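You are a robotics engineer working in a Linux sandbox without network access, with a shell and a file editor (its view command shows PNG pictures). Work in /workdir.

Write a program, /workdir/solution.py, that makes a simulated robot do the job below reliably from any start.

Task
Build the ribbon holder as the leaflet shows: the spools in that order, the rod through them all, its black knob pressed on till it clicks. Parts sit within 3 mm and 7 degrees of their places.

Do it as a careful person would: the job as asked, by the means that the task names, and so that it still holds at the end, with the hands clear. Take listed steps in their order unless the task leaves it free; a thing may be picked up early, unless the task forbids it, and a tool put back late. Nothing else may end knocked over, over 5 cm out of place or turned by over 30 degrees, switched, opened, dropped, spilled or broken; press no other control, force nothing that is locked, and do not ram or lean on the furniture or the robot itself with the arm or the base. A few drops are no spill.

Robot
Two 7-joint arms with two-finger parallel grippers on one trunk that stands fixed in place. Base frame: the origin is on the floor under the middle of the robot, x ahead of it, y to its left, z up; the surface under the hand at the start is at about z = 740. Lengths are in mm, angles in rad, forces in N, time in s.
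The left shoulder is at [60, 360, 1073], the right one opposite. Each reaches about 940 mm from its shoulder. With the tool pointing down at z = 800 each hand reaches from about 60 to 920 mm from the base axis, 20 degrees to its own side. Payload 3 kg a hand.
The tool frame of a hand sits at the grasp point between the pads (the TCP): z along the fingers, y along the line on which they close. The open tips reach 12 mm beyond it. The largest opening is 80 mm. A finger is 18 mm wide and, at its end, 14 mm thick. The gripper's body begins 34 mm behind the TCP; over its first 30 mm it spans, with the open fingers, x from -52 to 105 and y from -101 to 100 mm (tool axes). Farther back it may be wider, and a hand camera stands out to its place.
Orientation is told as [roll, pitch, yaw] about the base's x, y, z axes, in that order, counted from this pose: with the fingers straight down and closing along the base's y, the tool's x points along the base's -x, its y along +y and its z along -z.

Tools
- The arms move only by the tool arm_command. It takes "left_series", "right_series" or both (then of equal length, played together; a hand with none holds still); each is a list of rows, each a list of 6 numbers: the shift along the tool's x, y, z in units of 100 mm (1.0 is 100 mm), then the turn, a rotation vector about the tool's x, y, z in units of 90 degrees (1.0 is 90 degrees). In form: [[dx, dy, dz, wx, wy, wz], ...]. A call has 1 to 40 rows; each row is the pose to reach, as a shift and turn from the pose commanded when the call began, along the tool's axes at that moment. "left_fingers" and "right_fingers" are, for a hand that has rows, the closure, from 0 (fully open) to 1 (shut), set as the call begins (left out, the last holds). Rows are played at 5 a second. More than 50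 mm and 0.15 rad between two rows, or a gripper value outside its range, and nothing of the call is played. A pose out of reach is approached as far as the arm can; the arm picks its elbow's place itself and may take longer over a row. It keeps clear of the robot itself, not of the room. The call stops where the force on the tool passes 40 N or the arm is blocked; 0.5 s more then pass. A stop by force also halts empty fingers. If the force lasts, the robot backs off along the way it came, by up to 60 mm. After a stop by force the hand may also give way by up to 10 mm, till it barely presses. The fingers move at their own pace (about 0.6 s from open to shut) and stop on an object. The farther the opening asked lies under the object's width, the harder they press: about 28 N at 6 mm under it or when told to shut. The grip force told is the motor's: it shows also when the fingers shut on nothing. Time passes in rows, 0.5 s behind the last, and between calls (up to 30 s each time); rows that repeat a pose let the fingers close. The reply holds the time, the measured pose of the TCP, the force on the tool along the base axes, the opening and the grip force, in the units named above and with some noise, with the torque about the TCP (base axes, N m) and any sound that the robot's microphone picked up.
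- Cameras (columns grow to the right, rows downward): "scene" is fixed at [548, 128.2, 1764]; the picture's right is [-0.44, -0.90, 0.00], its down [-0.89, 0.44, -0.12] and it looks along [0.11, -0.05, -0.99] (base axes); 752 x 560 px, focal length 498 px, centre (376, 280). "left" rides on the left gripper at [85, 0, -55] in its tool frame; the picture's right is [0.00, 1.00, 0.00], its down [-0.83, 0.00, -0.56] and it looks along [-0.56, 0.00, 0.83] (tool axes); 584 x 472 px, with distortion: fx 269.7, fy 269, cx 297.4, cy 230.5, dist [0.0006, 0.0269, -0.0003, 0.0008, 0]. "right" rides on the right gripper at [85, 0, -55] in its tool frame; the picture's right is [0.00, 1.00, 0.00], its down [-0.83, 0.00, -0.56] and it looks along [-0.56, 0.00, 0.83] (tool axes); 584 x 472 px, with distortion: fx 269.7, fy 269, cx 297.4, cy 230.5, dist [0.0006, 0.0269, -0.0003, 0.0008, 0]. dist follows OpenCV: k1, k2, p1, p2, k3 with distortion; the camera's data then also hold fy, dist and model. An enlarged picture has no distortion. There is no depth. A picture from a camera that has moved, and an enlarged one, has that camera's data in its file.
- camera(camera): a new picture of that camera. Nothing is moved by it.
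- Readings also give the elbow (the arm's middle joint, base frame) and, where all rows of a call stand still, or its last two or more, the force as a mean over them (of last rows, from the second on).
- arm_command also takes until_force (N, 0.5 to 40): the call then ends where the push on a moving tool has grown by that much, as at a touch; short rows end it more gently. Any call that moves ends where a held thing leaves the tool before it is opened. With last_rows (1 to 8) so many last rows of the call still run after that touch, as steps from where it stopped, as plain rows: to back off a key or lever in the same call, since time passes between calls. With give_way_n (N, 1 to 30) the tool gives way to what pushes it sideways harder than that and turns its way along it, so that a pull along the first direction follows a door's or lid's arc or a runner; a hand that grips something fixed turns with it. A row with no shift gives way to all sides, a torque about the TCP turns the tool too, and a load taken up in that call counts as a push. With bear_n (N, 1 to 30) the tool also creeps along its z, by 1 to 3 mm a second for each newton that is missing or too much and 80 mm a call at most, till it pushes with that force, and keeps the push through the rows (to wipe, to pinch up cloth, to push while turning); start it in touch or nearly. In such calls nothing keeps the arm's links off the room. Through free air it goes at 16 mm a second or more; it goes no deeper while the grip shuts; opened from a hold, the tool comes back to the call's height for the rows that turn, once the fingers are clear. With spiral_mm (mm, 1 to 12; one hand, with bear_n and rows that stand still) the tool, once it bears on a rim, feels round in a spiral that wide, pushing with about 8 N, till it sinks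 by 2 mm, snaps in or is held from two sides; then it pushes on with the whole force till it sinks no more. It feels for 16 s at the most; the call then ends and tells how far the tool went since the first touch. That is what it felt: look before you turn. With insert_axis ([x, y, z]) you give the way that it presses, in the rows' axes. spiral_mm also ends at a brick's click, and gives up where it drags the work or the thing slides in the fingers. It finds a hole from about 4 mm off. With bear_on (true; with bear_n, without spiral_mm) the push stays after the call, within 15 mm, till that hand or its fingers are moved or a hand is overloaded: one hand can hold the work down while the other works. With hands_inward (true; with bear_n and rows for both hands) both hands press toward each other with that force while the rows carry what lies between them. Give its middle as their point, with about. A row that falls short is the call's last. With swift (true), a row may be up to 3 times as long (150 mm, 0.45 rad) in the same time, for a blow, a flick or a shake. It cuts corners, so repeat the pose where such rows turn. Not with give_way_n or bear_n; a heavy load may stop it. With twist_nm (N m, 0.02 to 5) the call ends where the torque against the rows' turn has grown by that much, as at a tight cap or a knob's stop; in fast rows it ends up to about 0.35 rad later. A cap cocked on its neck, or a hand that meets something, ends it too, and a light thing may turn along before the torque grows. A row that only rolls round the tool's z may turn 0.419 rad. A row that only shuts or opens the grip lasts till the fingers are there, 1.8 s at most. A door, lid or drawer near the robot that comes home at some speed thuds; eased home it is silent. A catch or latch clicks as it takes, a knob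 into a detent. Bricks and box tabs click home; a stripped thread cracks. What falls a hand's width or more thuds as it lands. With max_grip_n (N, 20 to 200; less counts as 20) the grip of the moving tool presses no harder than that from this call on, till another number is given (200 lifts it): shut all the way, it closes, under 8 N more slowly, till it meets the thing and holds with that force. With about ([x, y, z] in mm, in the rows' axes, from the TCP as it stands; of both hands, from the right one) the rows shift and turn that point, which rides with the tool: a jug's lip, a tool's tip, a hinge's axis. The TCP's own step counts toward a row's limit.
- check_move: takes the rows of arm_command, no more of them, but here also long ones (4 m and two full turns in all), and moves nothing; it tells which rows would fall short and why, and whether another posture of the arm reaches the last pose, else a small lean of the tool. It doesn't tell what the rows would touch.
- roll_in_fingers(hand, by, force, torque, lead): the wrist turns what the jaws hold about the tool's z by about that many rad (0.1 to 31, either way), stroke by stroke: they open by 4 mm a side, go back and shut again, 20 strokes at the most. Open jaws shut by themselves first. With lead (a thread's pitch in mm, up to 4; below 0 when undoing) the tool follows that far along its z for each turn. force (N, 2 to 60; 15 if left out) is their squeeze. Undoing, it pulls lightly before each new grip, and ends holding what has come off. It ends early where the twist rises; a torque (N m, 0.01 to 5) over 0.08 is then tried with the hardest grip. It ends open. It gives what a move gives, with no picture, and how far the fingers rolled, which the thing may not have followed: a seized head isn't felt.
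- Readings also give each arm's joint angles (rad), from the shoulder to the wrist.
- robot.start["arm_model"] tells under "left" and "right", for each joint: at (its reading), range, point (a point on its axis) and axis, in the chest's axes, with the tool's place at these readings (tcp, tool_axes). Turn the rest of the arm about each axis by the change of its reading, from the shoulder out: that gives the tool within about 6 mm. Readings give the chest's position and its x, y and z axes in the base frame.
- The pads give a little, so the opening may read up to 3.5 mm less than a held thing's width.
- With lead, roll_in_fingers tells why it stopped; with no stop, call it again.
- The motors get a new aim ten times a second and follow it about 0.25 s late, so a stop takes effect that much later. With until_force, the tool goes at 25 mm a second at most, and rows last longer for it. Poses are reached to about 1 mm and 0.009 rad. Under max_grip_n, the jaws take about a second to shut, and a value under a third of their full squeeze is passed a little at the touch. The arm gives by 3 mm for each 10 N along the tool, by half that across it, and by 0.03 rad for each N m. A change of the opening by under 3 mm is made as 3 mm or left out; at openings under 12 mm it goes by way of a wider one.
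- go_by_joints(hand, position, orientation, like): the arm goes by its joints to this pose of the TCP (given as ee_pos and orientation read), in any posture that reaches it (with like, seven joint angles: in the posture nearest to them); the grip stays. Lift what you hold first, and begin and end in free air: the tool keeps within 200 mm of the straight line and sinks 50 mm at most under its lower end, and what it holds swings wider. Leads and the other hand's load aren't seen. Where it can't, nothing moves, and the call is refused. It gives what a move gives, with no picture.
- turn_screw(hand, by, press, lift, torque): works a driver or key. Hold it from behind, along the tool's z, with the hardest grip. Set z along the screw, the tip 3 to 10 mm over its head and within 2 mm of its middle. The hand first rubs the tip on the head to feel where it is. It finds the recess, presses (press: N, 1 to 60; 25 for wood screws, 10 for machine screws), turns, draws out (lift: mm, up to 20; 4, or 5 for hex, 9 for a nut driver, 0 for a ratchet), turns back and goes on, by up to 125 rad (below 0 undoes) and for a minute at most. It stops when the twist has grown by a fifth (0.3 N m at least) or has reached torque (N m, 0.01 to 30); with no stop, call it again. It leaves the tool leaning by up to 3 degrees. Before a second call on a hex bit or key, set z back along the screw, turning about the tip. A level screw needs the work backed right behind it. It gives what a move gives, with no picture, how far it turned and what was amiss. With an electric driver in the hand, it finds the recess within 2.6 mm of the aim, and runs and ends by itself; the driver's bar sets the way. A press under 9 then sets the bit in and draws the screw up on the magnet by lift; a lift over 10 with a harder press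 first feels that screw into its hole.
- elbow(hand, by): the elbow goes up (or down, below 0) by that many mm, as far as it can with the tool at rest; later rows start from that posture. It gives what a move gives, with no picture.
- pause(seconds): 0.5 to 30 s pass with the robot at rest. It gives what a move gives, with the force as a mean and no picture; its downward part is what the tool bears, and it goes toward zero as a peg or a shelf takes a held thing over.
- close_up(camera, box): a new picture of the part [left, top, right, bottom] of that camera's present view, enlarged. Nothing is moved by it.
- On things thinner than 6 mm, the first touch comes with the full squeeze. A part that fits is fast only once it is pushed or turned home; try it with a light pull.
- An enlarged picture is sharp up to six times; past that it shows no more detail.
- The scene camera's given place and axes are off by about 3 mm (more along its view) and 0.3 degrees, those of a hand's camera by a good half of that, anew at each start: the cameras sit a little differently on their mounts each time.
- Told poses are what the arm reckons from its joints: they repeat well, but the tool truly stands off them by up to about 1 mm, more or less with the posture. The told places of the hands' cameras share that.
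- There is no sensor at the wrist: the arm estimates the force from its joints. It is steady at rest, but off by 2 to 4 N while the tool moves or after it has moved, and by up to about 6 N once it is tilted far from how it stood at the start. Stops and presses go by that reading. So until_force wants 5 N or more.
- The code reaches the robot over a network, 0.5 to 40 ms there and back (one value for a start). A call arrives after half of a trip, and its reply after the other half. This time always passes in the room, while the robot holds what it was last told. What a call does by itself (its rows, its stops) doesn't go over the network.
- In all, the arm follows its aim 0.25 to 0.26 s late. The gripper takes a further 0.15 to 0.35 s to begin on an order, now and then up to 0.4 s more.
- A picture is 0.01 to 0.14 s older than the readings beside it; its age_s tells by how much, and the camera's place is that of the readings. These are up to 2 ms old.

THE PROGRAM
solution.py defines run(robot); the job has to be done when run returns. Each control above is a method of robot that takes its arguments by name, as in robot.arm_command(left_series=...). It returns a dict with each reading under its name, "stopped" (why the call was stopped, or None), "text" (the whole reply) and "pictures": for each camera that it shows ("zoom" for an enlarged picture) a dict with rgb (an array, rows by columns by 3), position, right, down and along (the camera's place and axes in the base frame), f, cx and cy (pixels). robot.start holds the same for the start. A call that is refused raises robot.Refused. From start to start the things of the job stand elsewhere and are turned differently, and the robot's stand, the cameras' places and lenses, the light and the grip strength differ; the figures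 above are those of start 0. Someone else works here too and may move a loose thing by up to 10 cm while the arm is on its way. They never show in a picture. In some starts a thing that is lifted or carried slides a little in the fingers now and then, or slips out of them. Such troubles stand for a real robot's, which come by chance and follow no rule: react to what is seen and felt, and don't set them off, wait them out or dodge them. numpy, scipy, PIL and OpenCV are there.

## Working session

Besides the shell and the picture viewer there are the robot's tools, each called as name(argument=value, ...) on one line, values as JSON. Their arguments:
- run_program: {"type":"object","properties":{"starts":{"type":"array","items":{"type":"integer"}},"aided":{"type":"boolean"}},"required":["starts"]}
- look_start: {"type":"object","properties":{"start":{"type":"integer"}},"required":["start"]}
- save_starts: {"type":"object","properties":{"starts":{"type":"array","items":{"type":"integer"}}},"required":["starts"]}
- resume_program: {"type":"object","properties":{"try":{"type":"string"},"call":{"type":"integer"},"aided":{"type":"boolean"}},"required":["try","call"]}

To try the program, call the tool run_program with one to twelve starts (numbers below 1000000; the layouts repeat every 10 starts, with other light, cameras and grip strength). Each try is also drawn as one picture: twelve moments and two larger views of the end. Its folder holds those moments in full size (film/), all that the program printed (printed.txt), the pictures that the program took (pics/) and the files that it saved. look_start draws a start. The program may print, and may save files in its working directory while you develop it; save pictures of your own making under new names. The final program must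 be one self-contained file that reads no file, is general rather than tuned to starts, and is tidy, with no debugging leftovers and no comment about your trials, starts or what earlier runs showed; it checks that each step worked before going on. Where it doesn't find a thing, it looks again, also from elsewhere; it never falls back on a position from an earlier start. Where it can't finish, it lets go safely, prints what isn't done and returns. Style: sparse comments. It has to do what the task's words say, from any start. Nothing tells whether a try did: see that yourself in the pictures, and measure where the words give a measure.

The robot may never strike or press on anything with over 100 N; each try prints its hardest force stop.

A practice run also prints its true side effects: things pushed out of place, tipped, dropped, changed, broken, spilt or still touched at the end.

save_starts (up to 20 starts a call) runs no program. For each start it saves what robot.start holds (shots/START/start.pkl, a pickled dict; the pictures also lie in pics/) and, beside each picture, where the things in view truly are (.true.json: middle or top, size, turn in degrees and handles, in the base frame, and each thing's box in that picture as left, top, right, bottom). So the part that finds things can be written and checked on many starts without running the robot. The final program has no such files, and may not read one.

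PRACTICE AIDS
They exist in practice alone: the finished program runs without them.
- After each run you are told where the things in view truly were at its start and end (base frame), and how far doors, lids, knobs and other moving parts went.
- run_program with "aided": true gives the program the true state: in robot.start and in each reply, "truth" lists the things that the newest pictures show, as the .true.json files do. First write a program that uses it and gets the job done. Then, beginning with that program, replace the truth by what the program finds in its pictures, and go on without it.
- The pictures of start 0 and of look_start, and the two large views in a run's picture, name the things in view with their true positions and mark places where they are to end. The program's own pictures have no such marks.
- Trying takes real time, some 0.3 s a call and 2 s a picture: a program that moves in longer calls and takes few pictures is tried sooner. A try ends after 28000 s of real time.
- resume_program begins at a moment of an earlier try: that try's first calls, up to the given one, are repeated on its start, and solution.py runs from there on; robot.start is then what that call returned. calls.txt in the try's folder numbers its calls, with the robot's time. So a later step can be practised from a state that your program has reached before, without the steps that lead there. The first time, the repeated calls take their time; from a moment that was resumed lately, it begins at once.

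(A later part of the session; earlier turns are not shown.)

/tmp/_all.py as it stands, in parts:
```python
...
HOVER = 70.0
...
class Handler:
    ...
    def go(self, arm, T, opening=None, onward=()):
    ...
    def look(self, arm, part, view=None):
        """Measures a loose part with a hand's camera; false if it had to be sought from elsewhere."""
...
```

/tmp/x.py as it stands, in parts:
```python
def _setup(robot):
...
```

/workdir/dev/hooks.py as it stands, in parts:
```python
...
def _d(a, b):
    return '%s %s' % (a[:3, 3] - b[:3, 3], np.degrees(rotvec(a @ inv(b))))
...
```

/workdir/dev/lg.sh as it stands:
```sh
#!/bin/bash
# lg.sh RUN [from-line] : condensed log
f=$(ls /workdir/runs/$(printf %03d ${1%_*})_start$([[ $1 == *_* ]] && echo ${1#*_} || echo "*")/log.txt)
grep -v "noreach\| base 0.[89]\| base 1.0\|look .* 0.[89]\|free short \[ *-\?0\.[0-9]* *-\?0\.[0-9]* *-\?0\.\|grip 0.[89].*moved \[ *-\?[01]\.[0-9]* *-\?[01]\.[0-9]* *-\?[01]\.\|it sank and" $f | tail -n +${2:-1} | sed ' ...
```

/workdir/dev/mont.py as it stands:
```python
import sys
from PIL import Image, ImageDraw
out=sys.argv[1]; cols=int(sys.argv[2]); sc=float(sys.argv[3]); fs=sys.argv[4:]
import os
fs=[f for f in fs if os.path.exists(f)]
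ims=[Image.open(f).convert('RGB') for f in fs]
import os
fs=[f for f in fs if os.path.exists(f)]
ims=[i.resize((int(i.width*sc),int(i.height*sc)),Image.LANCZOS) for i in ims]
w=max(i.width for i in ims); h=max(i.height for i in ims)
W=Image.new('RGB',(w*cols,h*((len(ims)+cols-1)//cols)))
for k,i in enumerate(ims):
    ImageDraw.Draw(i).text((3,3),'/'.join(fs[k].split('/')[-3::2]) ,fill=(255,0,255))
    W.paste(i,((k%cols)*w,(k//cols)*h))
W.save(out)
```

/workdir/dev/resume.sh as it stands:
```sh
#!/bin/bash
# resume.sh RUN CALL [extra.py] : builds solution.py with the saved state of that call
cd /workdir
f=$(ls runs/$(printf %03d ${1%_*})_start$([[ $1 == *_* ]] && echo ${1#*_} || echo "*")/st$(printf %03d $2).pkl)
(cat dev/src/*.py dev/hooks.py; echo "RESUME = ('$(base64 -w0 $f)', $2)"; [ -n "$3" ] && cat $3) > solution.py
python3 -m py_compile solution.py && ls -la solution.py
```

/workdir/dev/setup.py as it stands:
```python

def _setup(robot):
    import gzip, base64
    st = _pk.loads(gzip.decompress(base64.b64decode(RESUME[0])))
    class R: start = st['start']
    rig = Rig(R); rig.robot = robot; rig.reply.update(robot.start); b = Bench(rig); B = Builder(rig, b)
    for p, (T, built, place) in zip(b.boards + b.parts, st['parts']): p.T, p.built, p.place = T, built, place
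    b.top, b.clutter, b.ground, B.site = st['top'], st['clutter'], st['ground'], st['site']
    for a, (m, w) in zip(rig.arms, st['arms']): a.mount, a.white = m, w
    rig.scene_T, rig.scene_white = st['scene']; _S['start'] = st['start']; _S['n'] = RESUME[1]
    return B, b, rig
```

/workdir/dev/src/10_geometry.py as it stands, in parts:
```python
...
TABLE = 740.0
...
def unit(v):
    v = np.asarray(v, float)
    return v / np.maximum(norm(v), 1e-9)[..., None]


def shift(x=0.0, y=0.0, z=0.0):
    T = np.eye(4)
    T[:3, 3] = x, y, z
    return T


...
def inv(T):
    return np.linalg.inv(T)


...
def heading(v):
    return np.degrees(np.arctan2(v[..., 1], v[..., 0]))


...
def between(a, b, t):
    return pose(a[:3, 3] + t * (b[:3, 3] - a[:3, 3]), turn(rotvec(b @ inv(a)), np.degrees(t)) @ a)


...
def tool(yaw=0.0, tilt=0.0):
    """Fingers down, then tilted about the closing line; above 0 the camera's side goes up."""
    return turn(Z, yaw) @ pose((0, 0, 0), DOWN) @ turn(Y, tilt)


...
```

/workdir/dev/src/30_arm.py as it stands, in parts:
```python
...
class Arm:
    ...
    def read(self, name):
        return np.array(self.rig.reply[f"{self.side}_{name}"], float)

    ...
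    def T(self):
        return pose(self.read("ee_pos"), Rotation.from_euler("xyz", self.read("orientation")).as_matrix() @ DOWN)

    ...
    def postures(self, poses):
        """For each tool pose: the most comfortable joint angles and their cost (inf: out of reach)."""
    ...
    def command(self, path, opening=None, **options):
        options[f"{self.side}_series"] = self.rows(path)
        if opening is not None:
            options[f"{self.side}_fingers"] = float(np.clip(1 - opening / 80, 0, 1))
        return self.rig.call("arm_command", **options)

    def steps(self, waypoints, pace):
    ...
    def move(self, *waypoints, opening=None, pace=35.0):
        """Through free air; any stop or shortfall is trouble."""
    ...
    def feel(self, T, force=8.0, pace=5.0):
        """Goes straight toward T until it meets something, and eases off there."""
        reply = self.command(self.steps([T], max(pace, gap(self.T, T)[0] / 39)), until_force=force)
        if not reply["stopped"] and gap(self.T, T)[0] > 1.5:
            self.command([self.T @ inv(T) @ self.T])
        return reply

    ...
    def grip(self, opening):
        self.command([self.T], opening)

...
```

```bash
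cd /workdir; dev/lg.sh 28_101 | grep -v "^[0-9]* find\| check [rygbp]" | head -90
```

```text
 4 find base [ 797.2 -157.3 751.2] [-0.2 -1. -0. ]
 10 find parts board [ 732.8 -421.1 745.2] [ 1. -0. -0.]
 11 find reel board [751.5 102.6 748.1] [ 1. 0. -0.]
 12 find base [ 797.1 -158.8 751.2] [-0.2 -1. -0. ]
 13 find top rail [ 704.6 -380.7 755.5] [ 0.9 0.5 -0. ]
 14 find first panel [ 638. -176.2 746. ] [1. 0.1 0. ]
 15 find second panel [ 935.8 -266. 746. ] [-0.5 -0.9 -0. ]
 16 find red spool [794.9 47.8 771.4] [ 0. -1. -0.]
 17 find yellow spool [705.1 130.3 771.9] [ 0. -1. -0.]
 18 find green spool [794.5 157.3 771.3] [ 0. -1. -0.]
 19 find blue spool [704.9 74.7 771.9] [ 0. -1. -0.]
 20 find pink spool [794.8 102.6 771.3] [ 0. -1. 0.]
 21 find rod [ 634.8 -493.2 764. ] [ 1. -0. 0.]
 22 find knob [ 634.8 -276.5 750. ] [-0. 0. 1.]
 22 mounts ['[-0.9 -1.5 -1.1] [-0. -0. 0.]', '[-2.9 -0.9 1. ] [ 0. -0. -0.]']
 22 == lay_base wall 83
 22 restage first panel 
 30 TROUBLE in pick the fingers did not close on the first panel
 30 == recover wall 101
 35 search first panel
 37 find first panel [692.7 -97.7 746. ] [1. 0.1 0. ]
 37 == lay_base wall 117
 37 restage first panel 
 43 feel left free short [-0.1 -0.2 1.1] F [0.7 0.9 1.3]
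 45 picked first panel left c1.0 [704.8 -96.5 756. ] y7.6 t-8.0 -> [616. 241.2 755.7] y90.1 t-8.0 w47.0
 50 feel left hit short [ 0.5 -0.6 3.7] F [ 0.5 1.1 -0.1]
 63 picked base right c0.0 [ 797.5 -158.2 767. ] y-12.3 t-0.3 -> [ 630.2 -110. 765.8] y-0.1 t-0.1 w34.4
 66 grip 0.80 [ 629.7 -109.6 779.2] moved [-0.9 0. -2.2] [ 0. 0.5 -0.1]
 68 feel right hit short [0.5 0. 3.5] F [ 0.4 -0.9 0.2]
 71 == lower first panel wall 187
 81 picked first panel left c2.4 [615.8 246.1 756.9] y90.1 t44.2 -> [ 630.2 -183.5 812.2] y-90.0 t-45.8 w47.2
 85 grip 0.71 [ 629.7 -195.5 832. ] moved [ 0.2 -1. -0.9] [ 0.4 -0.2 0. ]
 88 grip 0.63 [ 630.1 -194.8 815.6] moved [-0. 4.4 -3.6] [14.2 -0.1 -0. ]
 93 feel left free short [-0. -0.2 6.8] F [ 0.2 0. 12. ]
 94 grip 0.46 [ 630.6 -198. 796.7] moved [ 0.2 1.3 -2.8] [-0.1 0.2 -0.1]
 97 == lower second panel wall 241
 97 restage second panel 
 97 drag second panel
106 feel right hit short [-0.2 0.7 11.7] F [ 0.2 -0.7 3.2]
111 look panel 0.25 [ 925.1 -270.6 751.8] moved [-4.9 -0.6 5.8] [13.7 4.1 -4.3]
111 restage second panel 
111 drag second panel
117 feel right hit short [ 0.4 -0.9 11.7] F [-0.9 0.9 3.7]
122 restage second panel 
144 SWING
150 picked second panel right c8.1 [ 910.4 -286.6 757. ] y-127.3 t40.0 -> [ 795.6 -176.6 759.3] y120.0 t40.0 w47.2
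159 TROUBLE in restage go_by_joints was refused: it found no way there; nothing moved
159 == recover wall 383
167 feel right free short [-0.7 -1.2 1.9] F [-0.1 2.2 4.6]
176 == lower second panel wall 413
184 picked second panel right c3.1 [ 800. -213.6 756.3] y-120.2 t44.1 -> [632.6 -36.8 809. ] y90.3 t-45.9 w47.2
188 grip 0.96 [633.2 -25.6 831.3] moved [ 0.1 2.1 -0.2] [-1. -0.4 0. ]
195 feel right hit short [ 0. -0.1 19.3] F [ 0.1 -0.6 2.4]
196 worm [ 0.2 2.1 -12.5] [-0.1 -0.1 -0. ] F [-1.1 -1.2 4.8]
200 == lower red spool wall 477
208 feel left free short [-0.1 0.5 -1.1] F [0.5 1.2 0.1]
210 picked red spool left c2.7 [795.1 50.5 775.8] y90.4 t17.6 -> [630.6 -52.4 780.9] y-89.9 t17.9 w48.9
220 feel left hit short [ 0.7 -0. 5.3] F [-1. 1. 2.2]
223 == lower yellow spool wall 544
231 picked yellow spool left c0.9 [706. 129.1 777.3] y-90.3 t10.0 -> [630.7 -80.2 782.2] y-89.9 t10.2 w48.9
241 feel left free short [-0.4 0. 4.8] F [-5. 2. 10.1]
244 == lower green spool wall 588
252 picked green spool left c2.2 [795.6 156.6 775. ] y-90.7 t9.7 -> [ 630.9 -109.6 782.8] y-90.3 t9.7 w48.9
262 feel left free short [ 0.2 -0.9 4.8] F [-4.4 3.8 10.4]
265 == lower blue spool wall 634
273 feel right free short [-0.1 0.2 -1.1] F [-0.8 -0.5 2.8]
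275 picked blue spool right c2.4 [705.2 77.1 775.8] y89.7 t1.9 -> [ 632.2 -138.2 783.1] y90.3 t2.3 w48.7
284 feel right hit short [-0. -0. 5.6] F [-0.6 -0.6 2.2]
287 == lower pink spool wall 686
297 picked pink spool left c3.0 [795.2 104.6 776.4] y89.8 t17.8 -> [ 630.5 -165.6 780.5] y90.0 t18.0 w48.9
307 feel left free short [ 0.1 -0.7 4.1] F [-3.1 0.1 9.6]
310 == thread_rod wall 734
318 feel right free short [ 0.4 -0.2 -1.1] F [-0.5 1.2 1. ]
320 picked rod right c4.1 [ 635.9 -496.9 772.5] y-0.8 t-22.1 -> [ 631.3 -206.8 785. ] y90.3 t-22.0 w20.6
337 == press_knob wall 793
337 restage knob 
345 picked knob right c0.6 [ 633.5 -277.8 756.5] y90.4 t-15.9 -> [615.6 227.2 757.2] y60.4 t-15.9 w21.0
351 feel right free short [ 0.6 -0.3 3.2] F [ 0.6 -0.7 6.1]
363 feel left free short [-0.5 1. -0.4] F [1.2 0.3 1.6]
365 picked knob left c2.9 [619.7 227.7 756.3] y-0.6 t48.1 -> [632. -2.5 781.4] y-89.8 t-42.1 w21.0
370 feel right free short [ 0.4 -1.2 -0.4] F [0.9 0.2 1.6]
371 grip 0.78 [632.1 7.3 811.7] moved [-0.3 0.1 -0.4] [2.2 0. 0. ]
373 feel left hit short [ 0.4 -0.2 16. ] F [ 0.7 -0.9 1.3]
376 grip 0.70 [632.3 18. 773.5] moved [ 0. 1.2 -6.1] [-0.1 -0. 0. ]
377 STOP stopped in row 2 (left hand): the force on the tool passed its limit at 40 N (the readings
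377 TROUBLE in press_knob the left arm stopped on its way: stopped in row 2 (left hand): the force on the tool passed its lim
377 == recover wall 896
382 grip 0.72 [612.4 106.1 776.4] moved [ 1.2 -3.5 0.2] [-0.9 -0.2 -0. ]
384 feel left hit short [-0.4 -0.5 13. ] F [-0.2 1.7 3.9]
387 look knob 0.63 [610.6 117. 752.6] moved [ 1. 1.5 -6.4] [7.9 5. 0. ]
```

View /workdir/runs/028_start101/film.png

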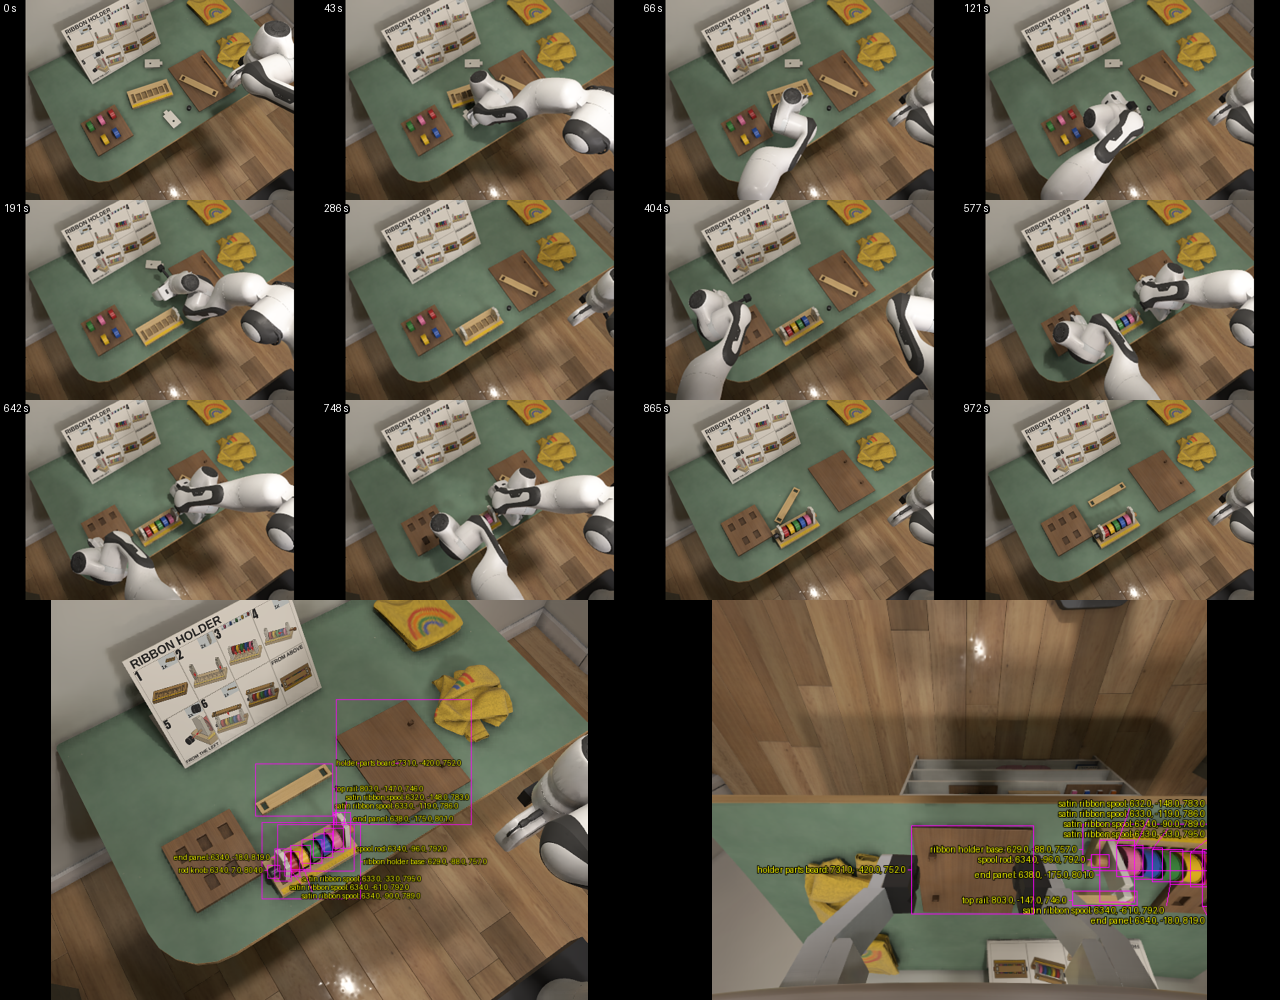

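```bash
cd /workdir && dev/lg.sh 28_103 | grep -v "^ *[0-9]* find\| check [rygbp]" | awk '/press_knob/{f=1} f' | head -70; echo; dev/lg.sh 28_105 | grep -v "^ *[0-9]* find" | head -24
```

```text
256 == press_knob wall 570
266 feel left free short [-0.8 1.6 -2.9] F [-1.8 1. 0.6]
266 TROUBLE in pick the fingers met something above the knob
266 == recover wall 606
273 == press_knob wall 621
273 restage knob 
277 TROUBLE in pick there is no way to take the knob
277 == recover wall 646
282 == press_knob wall 656
282 restage knob 
282 drag knob
288 feel right hit short [-0.2 -0.5 15.5] F [-0.2 -0.7 1.7]
293 restage knob 
330 picked knob right c5.1 [ 640.8 -294.5 763.9] y179.8 t28.7 -> [616.5 -50. 762.2] y149.8 t36.3 w21.0
333 TROUBLE in restage the right arm stopped on its way: out of reach
333 == recover wall 763
366 == press_knob wall 791
366 restage knob 
379 SOUND heard: thud
385 picked knob right c4.4 [ 631.7 -299.1 759.7] y8.9 t7.3 -> [618.6 -57.3 761.1] y74.9 t-28.1 w21.0
388 grip 0.78 [619.7 -52.8 780.7] moved [-0. 0.1 0.2] [ 0.1 -0. 0. ]
390 feel right hit short [ 0.4 -0.6 6.3] F [-1.6 0. 1.4]
403 picked knob left c1.7 [626.5 -43.8 758.2] y-12.0 t-20.6 -> [656.1 173.5 781. ] y109.8 t34.2 w19.6
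408 feel right free short [ 0. -1.2 -0.1] F [ 1.3 -4.5 0.6]
409 grip 0.79 [650.8 189.3 806.2] moved [-0.7 1.9 -0. ] [ 0.9 0.3 -0. ]
411 feel left hit short [0.3 0.3 8.5] F [-1.1 2. 2.2]
413 grip 0.84 [648.3 192.4 777.2] moved [-1.1 3.5 -0. ] [4.8 1.7 0.1]
417 feel left hit short [-6.5 17.3 0.9] F [-1.1 2.2 1.6]
418 worm [ 3.4 -4.3 -0.2] [ 0.2 -0. -0.3] F [-4.1 8.8 0. ]
424 TROUBLE in press_knob the knob did not click
424 == recover wall 998
429 grip 0.83 [628.4 -44.1 783.2] moved [ 2. -0.4 2.3] [-0.2 -1. -0. ]
431 STOP stopped in row 4 (left hand): the force on the tool passed its limit at 40 N (the readings
431 feel left hit short [ 0.3 -0.1 8.3] F [0.4 0.1 0.3]
444 STOP stopped in row 9 (left hand): the force on the tool passed its limit at 40 N (the readings
446 STOP stopped in row 3 (right hand): the force on the tool passed its limit at 40 N (the reading
453 == press_knob wall 1048
461 picked knob left c1.2 [625.9 -42.6 762.4] y-15.2 t-12.6 -> [655.4 177.7 781.8] y110.1 t30.2 w19.6
467 grip 0.71 [650. 191.4 807.5] moved [ 0.8 -0.4 -0.1] [3.9 1.4 0.1]
469 feel left hit short [ 0.3 0.6 15.2] F [-1.2 1.5 1.5]
471 grip 0.78 [647.2 195.2 777.5] moved [-0.4 1.2 -0. ] [8.8 3.3 0. ]
475 feel left hit short [-6. 17.3 -0. ] F [-1.3 2.8 1.7]
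476 worm [ 4.3 -20.5 -2.2] [-0.2 2.5 -0.6] F [-2.8 2.8 0.6]
482 TROUBLE in press_knob the knob did not click
482 == recover wall 1203
522 search knob
534 == press_knob wall 1311
534 restage knob 
534 drag knob
540 search knob
566 look knob 0.57 [721. 284.4 768.7] moved [3. 0.4 0.3] [ 4.5 -7.6 -11.1]
569 SOUND heard: thud
571 search knob
578 look knob 0.57 [594.3 362.7 750.2] moved [ 2.3 -1.3 -0.8] [ -8.9 -14.5 0.1]
586 picked knob left c3.0 [594. 359.1 758.3] y-60.3 t48.0 -> [657. 178.5 780.7] y-70.1 t-42.0 w21.0
595 feel left hit short [-0.3 -1.2 24.3] F [-1.8 1.6 2. ]
597 grip 0.36 [652.3 192.5 820.4] moved [-0.3 1.6 -3.2] [1.1 0.4 0. ]
597 base 0.46 [689. 78.3 754.9] moved [-4.8 2.5 3.9] [ 0. -0. 0.]
608 TROUBLE in press_knob the knob did not click
608 == recover wall 1600
613 grip 0.74 [564.3 392.7 787.2] moved [ 4. -2.9 -2.4] [-2.3 -2.4 -0. ]
616 SOUND heard: thud
619 look knob 0.59 [655.3 276.8 752.9] moved [ 1.3 -1.2 1.9] [-3.9 6.6 8.1]
627 base 0.52 [690.7 72.3 750.2] moved [ 1.8 -6. -0.8] [-0. -0. 0.4]
627 == press_knob wall 1647
627 restage knob 
627 drag knob
630 look knob 0.35 [662.2 281.1 753.2] moved [5.5 5.5 3.1] [ 2.7 -14.2 -0.2]
633 feel left hit short [ 0.8 -0.5 49.2] F [-1.8 1.1 1. ]
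639 restage knob 

 22 mounts ['[0.8 0.6 0.4] [ 0. 0. -0.]', '[-1.5 1.4 1.9] [ 0. 0. -0.]']
 22 == lay_base wall 92
 22 restage first panel 
 30 picked first panel right c0.7 [598.7 -14.4 754.6] y-49.3 t7.9 -> [ 702. -496.1 755.1] y90.1 t7.9 w47.1
 35 feel right hit short [0.9 0.6 9.3] F [1.3 0.7 3.3]
 46 picked base right c0.8 [782.5 -44.4 765. ] y137.9 t20.1 -> [631. -20. 765.4] y0.1 t19.9 w34.6
 51 feel right hit short [ 0.5 -0.2 3.8] F [ 1.5 0. -0.3]
 54 == lower first panel wall 269
 60 feel right hit short [ 0.1 -0.8 5.5] F [1.1 1.6 6. ]
 60 TROUBLE in pick the fingers met something above the first panel
 60 == recover wall 312
 66 == lower first panel wall 340
 72 feel right hit short [ 0.6 -1.1 5.2] F [1.4 0. 5.4]
 72 TROUBLE in pick the fingers met something above the first panel
 72 == recover wall 372
 78 == lower first panel wall 396
 84 feel right hit short [ 0.5 -0.2 5.7] F [-0.2 0.6 6.1]
 84 TROUBLE in pick the fingers met something above the first panel
 84 == recover wall 421
 90 == lower first panel wall 446
 96 feel right hit short [-0.1 -0.6 5.4] F [-0.1 0.9 5.6]
 96 TROUBLE in pick the fingers met something above the first panel
 96 == recover wall 493
103 == lower first panel wall 525
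```

```bash
cd /workdir && dev/lg.sh 28_106 | grep -v " check [rygbp]\|picked .* spool\|== lower .* spool\|find .* spool" | head -64; python3 dev/mont.py /tmp/a.png 3 0.7 runs/028_start102/pics/000_{scene,left,right}.png
```

```text
 4 find base [813.4 -90.1 752.2] [ 1. -0.3 -0. ]
 10 find parts board [ 781.3 -375.1 748.6] [-1. 0.1 0. ]
 11 find reel board [750.3 152.2 749.2] [ 1. 0. -0.]
 12 find base [817.6 -93.2 752.2] [ 1. -0.3 -0. ]
 13 find top rail [ 752.4 -375.7 759. ] [-1. 0.1 0. ]
 14 find first panel [587.8 -15.1 746. ] [ 0. -1. -0.]
 15 find second panel [ 599. -156.3 746. ] [-0.2 -1. 0. ]
 21 find rod [ 680. -442.2 763.9] [ 1. -0.1 -0.1]
 22 find knob [ 666.3 -204.7 750. ] [ 0. -0. 1.]
 22 mounts ['[-1.7 0.3 5.5] [ 0. -0. -0.]', '[ 1.4 -0.1 0.2] [-0. 0. 0.]']
 22 == lay_base wall 83
 22 restage first panel 
 30 picked first panel right c0.1 [586.5 -26.4 754.7] y90.5 t-3.9 -> [ 615. -674.1 755.1] y59.8 t-3.9 w47.0
 35 feel right hit short [ 0.3 -0.2 3.3] F [1.5 0.6 0.3]
 45 STOP stopped in row 1 (right hand): the force on the tool passed its limit at 40 N (the reading
 46 picked base right c1.2 [816.7 -93.8 764.5] y71.5 t-15.9 -> [689.4 -70.2 765.2] y20.0 t-16.0 w37.4
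 49 grip 0.33 [696. -68.6 784. ] moved [2.3 0.4 2.1] [ 0.7 -1.4 -0. ]
 51 feel right hit short [-0.3 0.3 15.8] F [ 1.6 0.4 -0.8]
 55 find base [819. -93.8 748.6] [ 0.9 -0.3 0. ]
 55 look base 0.42 [833. -58.1 747.9] moved [11. -0.1 -3.1] [10.4 -2.2 1.3]
 55 TROUBLE in lay_base the base did not come to lie at its place
 55 == recover wall 173
 60 == lay_base wall 186
 68 picked base right c1.3 [817.9 -94.8 764.5] y72.1 t-16.2 -> [689.7 -70.1 766.1] y20.2 t-16.2 w34.8
 71 grip 0.98 [692.5 -69.1 783. ] moved [2.4 0.8 0.9] [-0.1 -0.1 0. ]
 73 feel right hit short [0.2 0.1 3.4] F [ 1.6 0.3 -1.3]
 76 == lower first panel wall 218
 85 picked first panel right c3.4 [ 611.9 -678.2 755.8] y-120.0 t44.2 -> [ 720.2 -159. 812.1] y110.1 t-45.7 w47.4
 97 feel right free short [ 0.7 -0.2 7. ] F [-3.9 -2.4 13. ]
101 == lower second panel wall 280
110 picked second panel right c3.0 [ 592.9 -173.1 755.8] y-102.9 t44.0 -> [662.6 -1.1 814.3] y110.3 t-46.0 w47.4
117 grip 0.77 [657.9 8.4 815.2] moved [ 1.9 -5.2 5.4] [ 0.4 0. -0. ]
122 feel right free short [0.4 0.5 7.5] F [-4.3 -2. 15.2]
146 feel left free short [ 0.3 -0.3 5. ] F [-3.3 1.5 10. ]
167 feel left free short [ 0.2 -0.8 4.2] F [-3.1 2.4 8.5]
176 feel left free short [-0.4 -0.7 1. ] F [ 0.6 -0.5 1.6]
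187 feel left hit short [-0.2 -0.5 6.1] F [-0.6 -1. 3.2]
208 feel left free short [0. 0.1 4.7] F [-1.3 0.8 9.8]
211 restage pink spool 
226 feel left hit short [-0.1 0.4 3.4] F [ 0.3 -0.9 1.2]
237 feel right free short [ 0.3 -0.4 -1. ] F [ 0.9 0. -0.1]
249 feel right free short [ 0.2 -0.9 3.5] F [-2.1 -0.9 8.1]
252 == thread_rod wall 597
263 feel right free short [ 0.2 -2.2 -2.6] F [ 0.9 0. -1.8]
263 TROUBLE in pick the fingers met something above the rod
263 == recover wall 617
268 == thread_rod wall 631
268 restage rod 
268 drag rod
274 feel right hit short [0.6 0.6 4.3] F [ 1.8 0.9 -0.9]
286 TROUBLE in pick the fingers did not close on the rod
286 == recover wall 671
291 == thread_rod wall 683
299 TROUBLE in pick the fingers did not close on the rod
299 == recover wall 696
304 == thread_rod wall 706
304 restage rod 
312 TROUBLE in pick the fingers did not close on the rod
312 == recover wall 719
317 == thread_rod wall 729
323 feel right free short [-0.1 0. -1. ] F [ 1.9 0.4 -0.9]
325 TROUBLE in pick the fingers did not close on the rod
325 == recover wall 743
330 == thread_rod wall 751
```

View /tmp/a.png

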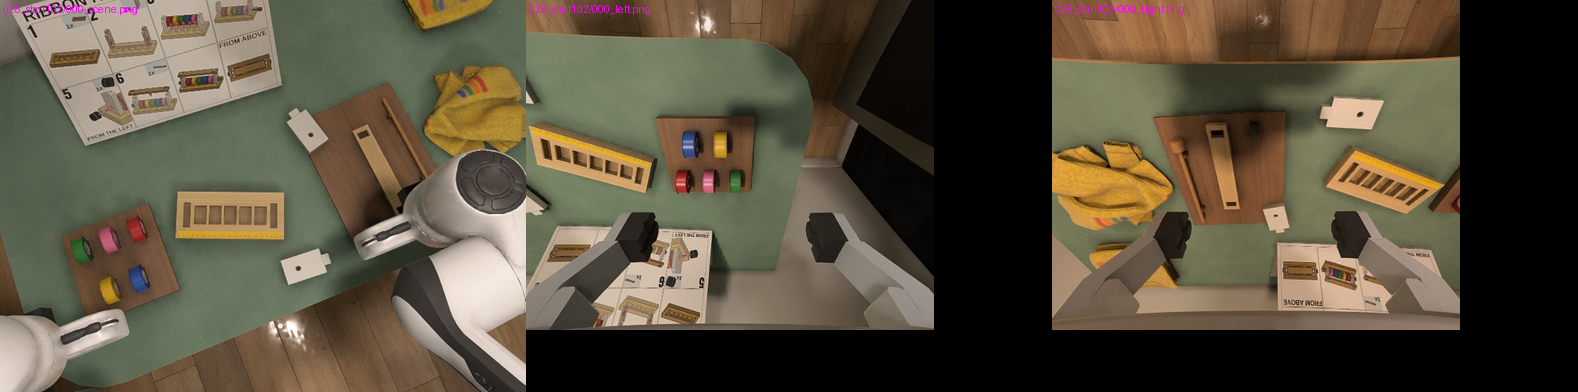

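```bash
cd /workdir && dev/lg.sh 28_107 | grep -v "find .* spool" | sed -n 9,48p; echo; dev/lg.sh 28_109 | grep -v "find \| spool\|check" | head -40; ls runs/028_start106/f{25,26,27,28,29}*.jpg
```

```text
 22 find knob [ 811.3 -308.9 759.5] [-0.2 0.3 0.9]
 22 mounts ['[-0.7 -1.3 3.5] [ 0. -0. -0.]', '[0.8 0.9 1.6] [ 0. 0. -0.]']
 22 == lay_base wall 83
 30 picked base right c0.1 [744.3 -48. 765.6] y-48.1 t0.4 -> [629.4 -20. 766.1] y0.2 t0.1 w34.9
 35 feel right hit short [-0.4 0.4 3.5] F [ 0.1 -2. -0.2]
 38 == lower first panel wall 117
 38 restage first panel 
 46 picked first panel right c2.8 [ 676.5 -222.8 764.3] y-5.0 t-0.1 -> [ 759. -102.2 756. ] y120.2 t-0.1 w47.3
 52 feel right free short [ 0.6 -0. 3.3] F [ 0. -1.3 5.2]
 61 feel right free short [ 0.3 -1.1 0.9] F [ 2.7 -2.8 2.6]
 63 picked first panel right c3.8 [752.6 -90.5 757.6] y119.4 t43.9 -> [630.1 51.4 812.4] y90.1 t-46.2 w47.4
 74 feel right free short [ 0.8 -0.1 7.2] F [-5.6 -3.9 13.8]
 78 check panel 0.93 [629.6 65.3 795.6] moved [0.5 0.4 0.2] [-0. 0.2 -0.4]
 78 == lower second panel wall 203
 78 restage second panel 
 78 drag second panel
 89 find second panel [ 947.2 -331.2 745. ] [ 0.2 -1. -0. ]
 89 look panel 0.51 [ 943.8 -308.5 744.1] moved [ 1.8 -4.5 -1.9] [ 0.1 -1.8 -11.2]
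 89 restage second panel 
 89 drag second panel
 95 feel right hit short [ 0.5 -0.7 10.3] F [ 2.4 -2.5 4.5]
 99 find second panel False False
 99 search second panel
103 find second panel [ 914. -385.4 746. ] [ 0.2 -1. 0. ]
103 look panel 0.25 [ 913.7 -391.2 745.8] moved [-0.3 -1.2 -0.2] [-10.9 11.4 -7.5]
103 restage second panel 
103 drag second panel
109 feel right hit short [ 0.5 0.5 10.3] F [-0.5 -2.9 3. ]
113 restage second panel 
113 drag second panel
119 feel right hit short [ 0.6 0.1 10.2] F [-0.1 -1.9 3.5]
123 TROUBLE in pick there is no way to take the second panel
123 == recover wall 345
128 search rod
130 find rod [ 623.7 -344.9 764.3] [ 1. -0.2 0. ]
130 == lower second panel wall 364
130 restage second panel 
130 drag second panel
136 feel right hit short [ 0.2 0.1 10.1] F [ 0.2 -1.4 2.7]
140 restage second panel 

 22 mounts ['[ 0.5 -0.8 -0.1] [ 0. -0. -0.]', '[-1.2 1.2 0.5] [ 0. 0. -0.]']
 22 == lay_base wall 79
 31 picked base right c0.4 [ 744. -143.6 764.8] y46.1 t0.2 -> [ 630.1 -120. 765.2] y179.9 t0.2 w34.6
 36 feel right hit short [-0.1 -0.7 3.7] F [-0.9 0.9 -1.9]
 39 == lower first panel wall 119
 39 restage first panel 
 39 drag first panel
 45 feel right hit short [-0.2 0.4 10.9] F [-2.5 -0.9 0.9]
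 50 look panel 0.28 [ 908.8 -214.1 748. ] moved [-3.2 1.9 2. ] [-2. 20.3 -4.1]
 50 restage first panel 
 50 drag first panel
 56 feel right hit short [-0.4 -0.4 10.6] F [-2.2 -1.2 0.9]
 60 search first panel
 65 look panel 0.20 [ 901. -205.1 745.9] moved [-3. 2.9 -0.1] [-4.4 -3.7 -3.3]
 65 restage first panel 
 65 drag first panel
 72 feel right hit short [ 0.3 -0.5 10.8] F [-2.2 -0.9 -0.2]
 84 picked first panel right c5.5 [ 779.9 -157.3 757. ] y97.3 t36.1 -> [ 629.7 -216.2 811.1] y90.1 t-53.9 w47.0
 94 feel right hit short [ 0.4 0.5 19. ] F [-1. -0.5 2.8]
 95 worm [ -0.8 -2.6 -11.9] [ 0.4 -0.1 -0.4] F [-1.5 -0.2 3.2]
 99 == lower second panel wall 298
 99 restage second panel 
107 picked second panel right c0.2 [ 751.2 -326.6 762.2] y5.3 t0.3 -> [ 753.2 -134.3 754.2] y-60.0 t0.3 w47.0
112 feel right hit short [ 0. -0.1 2.8] F [-1.5 -0.7 0.5]
140 picked second panel left c5.8 [ 745.8 -122.5 755.8] y119.9 t44.0 -> [630.2 -27.2 821.9] y-90.0 t-46.0 w47.0
144 grip 0.51 [630.8 -36.7 834.9] moved [ 0.1 6.5 -4.3] [14.8 -0.1 -0. ]
147 grip 0.48 [630.1 -38. 815.6] moved [ 0. 6.6 -3.8] [14.2 -0. -0. ]
152 feel left free short [0. 0.2 7.8] F [-2.8 1.1 13.1]
153 grip 0.38 [630.2 -38.5 796.2] moved [ 0.1 6.6 -3.8] [ 5.6 0.1 -0. ]
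164 feel left free short [-0.5 0.2 -2.7] F [ 0. -3. 1.1]
177 feel left free short [-0.1 -1. 4.8] F [-1.2 2.4 10.9]
186 feel left free short [-0.1 0.3 -1.1] F [-0.9 -0.8 1.6]
198 feel left free short [ 0.2 -0.4 5. ] F [-4.7 3.3 9.3]
218 feel left hit short [-0.2 -0.4 4.9] F [-1.3 -1. 1.3]
241 feel right hit short [0. 0.6 5.4] F [-2.7 0. 0.3]
264 feel left free short [-0.1 0.1 4.6] F [-4.8 0.3 10.4]
267 == thread_rod wall 642
278 picked rod right c3.6 [ 654.2 -472.3 771.3] y-0.0 t-22.0 -> [ 629.9 -220.3 785.2] y90.1 t-22.0 w20.6
283 grip 0.98 [ 630.3 -430.3 779.1] moved [ 0.1 2.1 -0.4] [ 1.5 0. -0. ]
287 grip 0.98 [ 630.9 -419.8 778.2] moved [ 0. 2. -0.4] [0.1 0. 0. ]
runs/028_start106/f252.jpg
runs/028_start106/f256.jpg
runs/028_start106/f260.jpg
runs/028_start106/f268.jpg
runs/028_start106/f271.jpg
runs/028_start106/f278.jpg
runs/028_start106/f282.jpg
runs/028_start106/f291.jpg
runs/028_start106/f295.jpg
```

```bash
cd /workdir && python3 dev/mont.py /tmp/a.png 4 0.72 runs/028_start106/f{256,260,271,278,282,295}.jpg runs/028_start107/f{083,089,092,103}.jpg runs/028_start109/f{042,050}.jpg; ls runs/028_start107/f{08,09,10}*.jpg runs/028_start109/f{04,05,06}*
```

```text
runs/028_start107/f081.jpg
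runs/028_start107/f089.jpg
runs/028_start107/f092.jpg
runs/028_start107/f103.jpg
runs/028_start107/f106.jpg
runs/028_start109/f042.jpg
runs/028_start109/f050.jpg
runs/028_start109/f053.jpg
runs/028_start109/f065.jpg
runs/028_start109/f069.jpg
```

View /tmp/a.png

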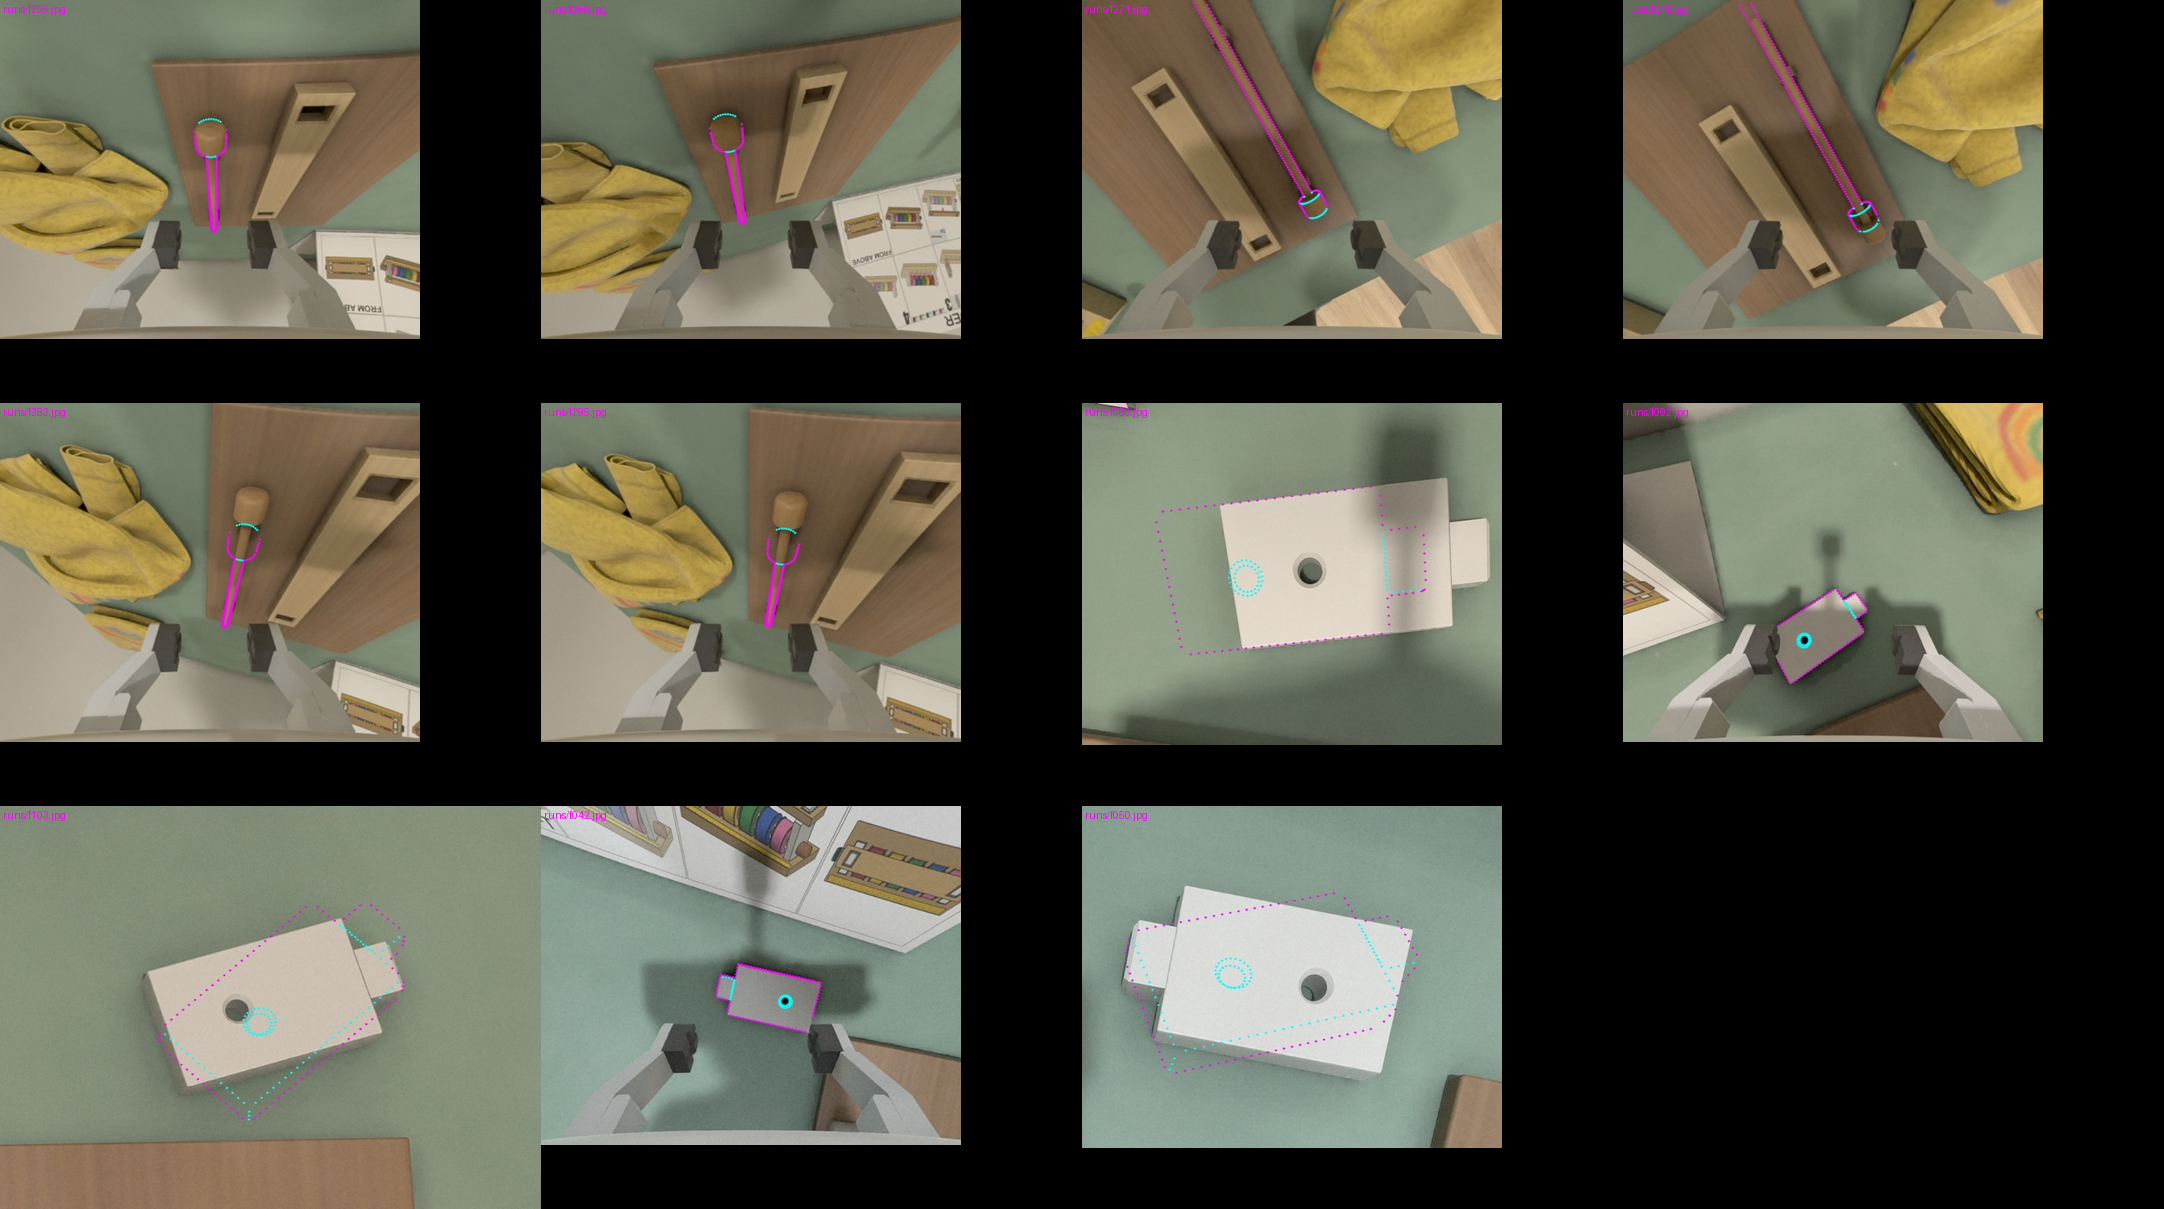

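```bash
cd /workdir && grep -n "panel\|feel" runs/028_start109/log.txt | sed -n 1,26p | sed 's/  */ /g' | cut -c1-130; echo; grep "panel\|feel" runs/028_start101/log.txt | awk '$1>=97 && $1<=150' | sed 's/  */ /g' | cut -c1-130;  echo; grep "panel\|feel" runs/028_start107/log.txt | awk '$1>=78 && $1<=160' | sed 's/  */ /g' | cut -c1-130
```

```text
7: 14 find first panel [ 919.1 -215.4 746. ] [0. 1. 0.]
8: 15 find second panel [ 765.4 -327.3 754.2] [-1. -0.1 -0. ]
19: 29 feel right free short [-0. -0.1 -0.3] F [-1.5 0. 0.5]
22: 36 feel right hit short [-0.1 -0.7 3.7] F [-0.9 0.9 -1.9]
24: 39 == lower first panel wall 119
25: 39 restage first panel 
26: 39 drag first panel
27: 42 look panel 0.89 [ 916.9 -213.5 745.8] moved [-0. 0. -0.2] [-0. 0.1 0. ]
28: 45 feel right hit short [-0.2 0.4 10.9] F [-2.5 -0.9 0.9]
29: 50 find first panel [ 907. -209.2 744.6] [-0. 1. 0.]
30: 50 look panel 0.28 [ 908.8 -214.1 748. ] moved [-3.2 1.9 2. ] [-2. 20.3 -4.1]
31: 50 restage first panel 
32: 50 drag first panel
33: 53 look panel 0.88 [ 907.1 -209.2 745.8] moved [-0. -0. -0.2] [-0. 0.1 -0. ]
34: 56 feel right hit short [-0.4 -0.4 10.6] F [-2.2 -1.2 0.9]
35: 60 find first panel False False
36: 60 search first panel
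37: 65 find first panel [ 900.8 -209.1 746. ] [-0. 1. 0.]
38: 65 look panel 0.20 [ 901. -205.1 745.9] moved [-3. 2.9 -0.1] [-4.4 -3.7 -3.3]
39: 65 restage first panel 
40: 65 drag first panel
41: 69 look panel 0.89 [ 898.6 -207.1 745.8] moved [ 0. 0. -0.2] [-0. 0.1 -0. ]
42: 72 feel right hit short [ 0.3 -0.5 10.8] F [-2.2 -0.9 -0.2]
43: 76 look panel 0.92 [ 781.7 -172.6 744.9] moved [ 0. 0. -1.1] [-0. 0. 0.]
44: 80 look panel 0.91 [ 781.9 -172.7 744.8] moved [-0. -0. -1.2] [-0. 0. -0.]
45: 82 feel right free short [-0.3 -0.3 0.2] F [-1.1 -0.7 -1.1]

 97 check panel 0.69 [ 630. -194.4 793.5] moved [ 0.5 -0.9 -0.2] [-0.2 0.3 -0. ]
 97 == lower second panel wall 241
 97 restage second panel 
 97 drag second panel
103 look panel 0.92 [ 935.4 -266.8 744.5] moved [-0. 0. -1.5] [0. 0. 0.]
106 feel right hit short [-0.2 0.7 11.7] F [ 0.2 -0.7 3.2]
111 find second panel [ 931.3 -266.4 745. ] [-0.6 -0.8 0. ]
111 look panel 0.25 [ 925.1 -270.6 751.8] moved [-4.9 -0.6 5.8] [13.7 4.1 -4.3]
111 restage second panel 
111 drag second panel
114 look panel 0.93 [ 931.2 -266.9 744.4] moved [ 0. -0. -1.6] [0. 0. 0.]
117 feel right hit short [ 0.4 -0.9 11.7] F [-0.9 0.9 3.7]
122 find second panel [ 925.6 -266.6 745. ] [-0.6 -0.8 0. ]
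122 look panel 0.20 [ 923.2 -262. 743. ] moved [-0.8 -4. -3. ] [19.1 0. 0.8]
122 restage second panel 
146 look panel 0.93 [ 925.4 -266.9 743.7] moved [-0. 0. -2.3] [-0. 0. -0.]
148 feel right free short [0.3 0.8 0.2] F [-0.9 -0.5 0.1]
150 picked second panel right c8.1 [ 910.4 -286.6 757. ] y-127.3 t40.0 -> [ 795.6 -176.6 759.3] y120.0 t40.0 w47.2

 78 check panel 0.93 [629.6 65.3 795.6] moved [0.5 0.4 0.2] [-0. 0.2 -0.4]
 78 == lower second panel wall 203
 78 restage second panel 
 78 drag second panel
 81 look panel 0.91 [ 888. -297.8 751.5] moved [-0. 0.1 -1.2] [-1.8 -0.8 -0. ]
 84 feel right free short [ 0.2 -0.3 -0.8] F [-0.2 -2.2 1.8]
 89 find second panel [ 947.2 -331.2 745. ] [ 0.2 -1. -0. ]
 89 look panel 0.51 [ 943.8 -308.5 744.1] moved [ 1.8 -4.5 -1.9] [ 0.1 -1.8 -11.2]
 89 restage second panel 
 89 drag second panel
 92 look panel 0.90 [ 947.7 -330.8 745.7] moved [ 0. -0. -0.3] [ 0. 0. -0.]
 95 feel right hit short [ 0.5 -0.7 10.3] F [ 2.4 -2.5 4.5]
 99 find second panel False False
 99 search second panel
103 find second panel [ 914. -385.4 746. ] [ 0.2 -1. 0. ]
103 look panel 0.25 [ 913.7 -391.2 745.8] moved [-0.3 -1.2 -0.2] [-10.9 11.4 -7.5]
103 restage second panel 
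103 drag second panel
106 look panel 0.88 [ 916.2 -386.4 745.8] moved [ 0. -0. -0.2] [-0. 0. 0.]
109 feel right hit short [ 0.5 0.5 10.3] F [-0.5 -2.9 3. ]
113 look panel 0.89 [ 910.9 -363.6 745.6] moved [-0. -0. -0.4] [ 0. 0.1 -0. ]
113 restage second panel 
113 drag second panel
116 look panel 0.83 [ 911. -364. 746.1] moved [ 0. -0. 0.1] [-0. 0. 0.]
119 feel right hit short [ 0.6 0.1 10.2] F [-0.1 -1.9 3.5]
123 look panel 0.87 [ 904.9 -388.1 745.7] moved [-0. 0. -0.3] [ 0. 0. -0.]
123 TROUBLE in pick there is no way to take the second panel
130 == lower second panel wall 364
130 restage second panel 
130 drag second panel
133 look panel 0.87 [ 904.9 -388. 746. ] moved [-0. 0. -0.] [-0. 0. 0.]
136 feel right hit short [ 0.2 0.1 10.1] F [ 0.2 -1.4 2.7]
140 look panel 0.87 [ 905.6 -368.4 745.9] moved [ 0. -0. -0.1] [-0. 0. -0.]
140 restage second panel 
140 drag second panel
143 look panel 0.87 [ 905.8 -368.4 746. ] moved [ 0. 0. -0.] [-0. 0. -0.]
146 feel right hit short [ 0.3 -0.4 10.3] F [ 1. -0.6 3. ]
150 look panel 0.85 [ 906.6 -348.4 745.9] moved [ 0. -0. -0.1] [-0. 0. 0.]
150 restage second panel 
150 drag second panel
153 look panel 0.86 [ 906.4 -348.4 745.9] moved [ 0. -0. -0.1] [-0. 0. -0.]
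156 feel right hit short [ 0.6 1.1 10. ] F [ 0.5 -1.8 2.1]
160 look panel 0.89 [ 907.5 -368.1 745.9] moved [-0. 0. -0.1] [0. 0. 0.]
160 restage second panel 
160 drag second panel
```

```bash
cd /workdir && cat dev/setup.py > /tmp/x.py && cat >> /tmp/x.py <<'E'
def run(robot):
    B, b, rig = _setup(robot)
    part = b.panels[0]
    arm = rig.right
    for k, (mode, yaw, d) in enumerate((('axis', 35, (0, 0)), ('axis', 30, (-25, 10)), ('plain', -30, (-25, 10)), ('axis', 0, (-60, 20)))):
        middle = part.T[:3, 3]
        away = unit((middle - arm.shoulder) * (X + Y))
        start = shift(*middle[:2], TABLE + 12) @ tool(heading(away) + 180 - yaw / 2, 35) @ shift(-9, 0, -12)
        end = shift(*middle[:2] + d, TABLE + 12) @ tool(heading(away) + 180 + yaw / 2, 35) @ shift(-9, 0, -12)
        print('cost', arm.postures(np.array([start, end]))[0])
        B.go(arm, shift(z=30) @ start, 0, [[start, end]])
        arm.feel(shift(z=-12) @ start, 6)
        T0, P0 = arm.T, part.T
        path = arm.steps([end @ inv(start) @ arm.T], 6)
        if len(path) < 8: path = [between(arm.T, path[-1], (i + 1) / 8) for i in range(8)]
        try:
            if mode == 'axis':
                r = arm.command([arm.T] * 3 + path, bear_n=7, insert_axis=(-Z @ arm.T[:3, :3]).tolist())
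            else:
                r = arm.command([shift(z=-3.5) @ arm.T] + [shift(z=-3.5) @ p for p in path])
            print(mode, r['stopped'], 'tool', _d(arm.T, T0), 'F', arm.read('wrist_force'))
        except Trouble as e: print(e)
        arm.move(shift(z=HOVER) @ arm.T); arm.grip(60)
        part.T = end @ inv(start) @ part.T
        B.look(arm, part)
        print('part', _d(part.T, P0))
E
dev/resume.sh 28_109 39 /tmp/x.py
```

```text
-rw-r--r-- 1 agent agent 2842094 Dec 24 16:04 solution.py
```

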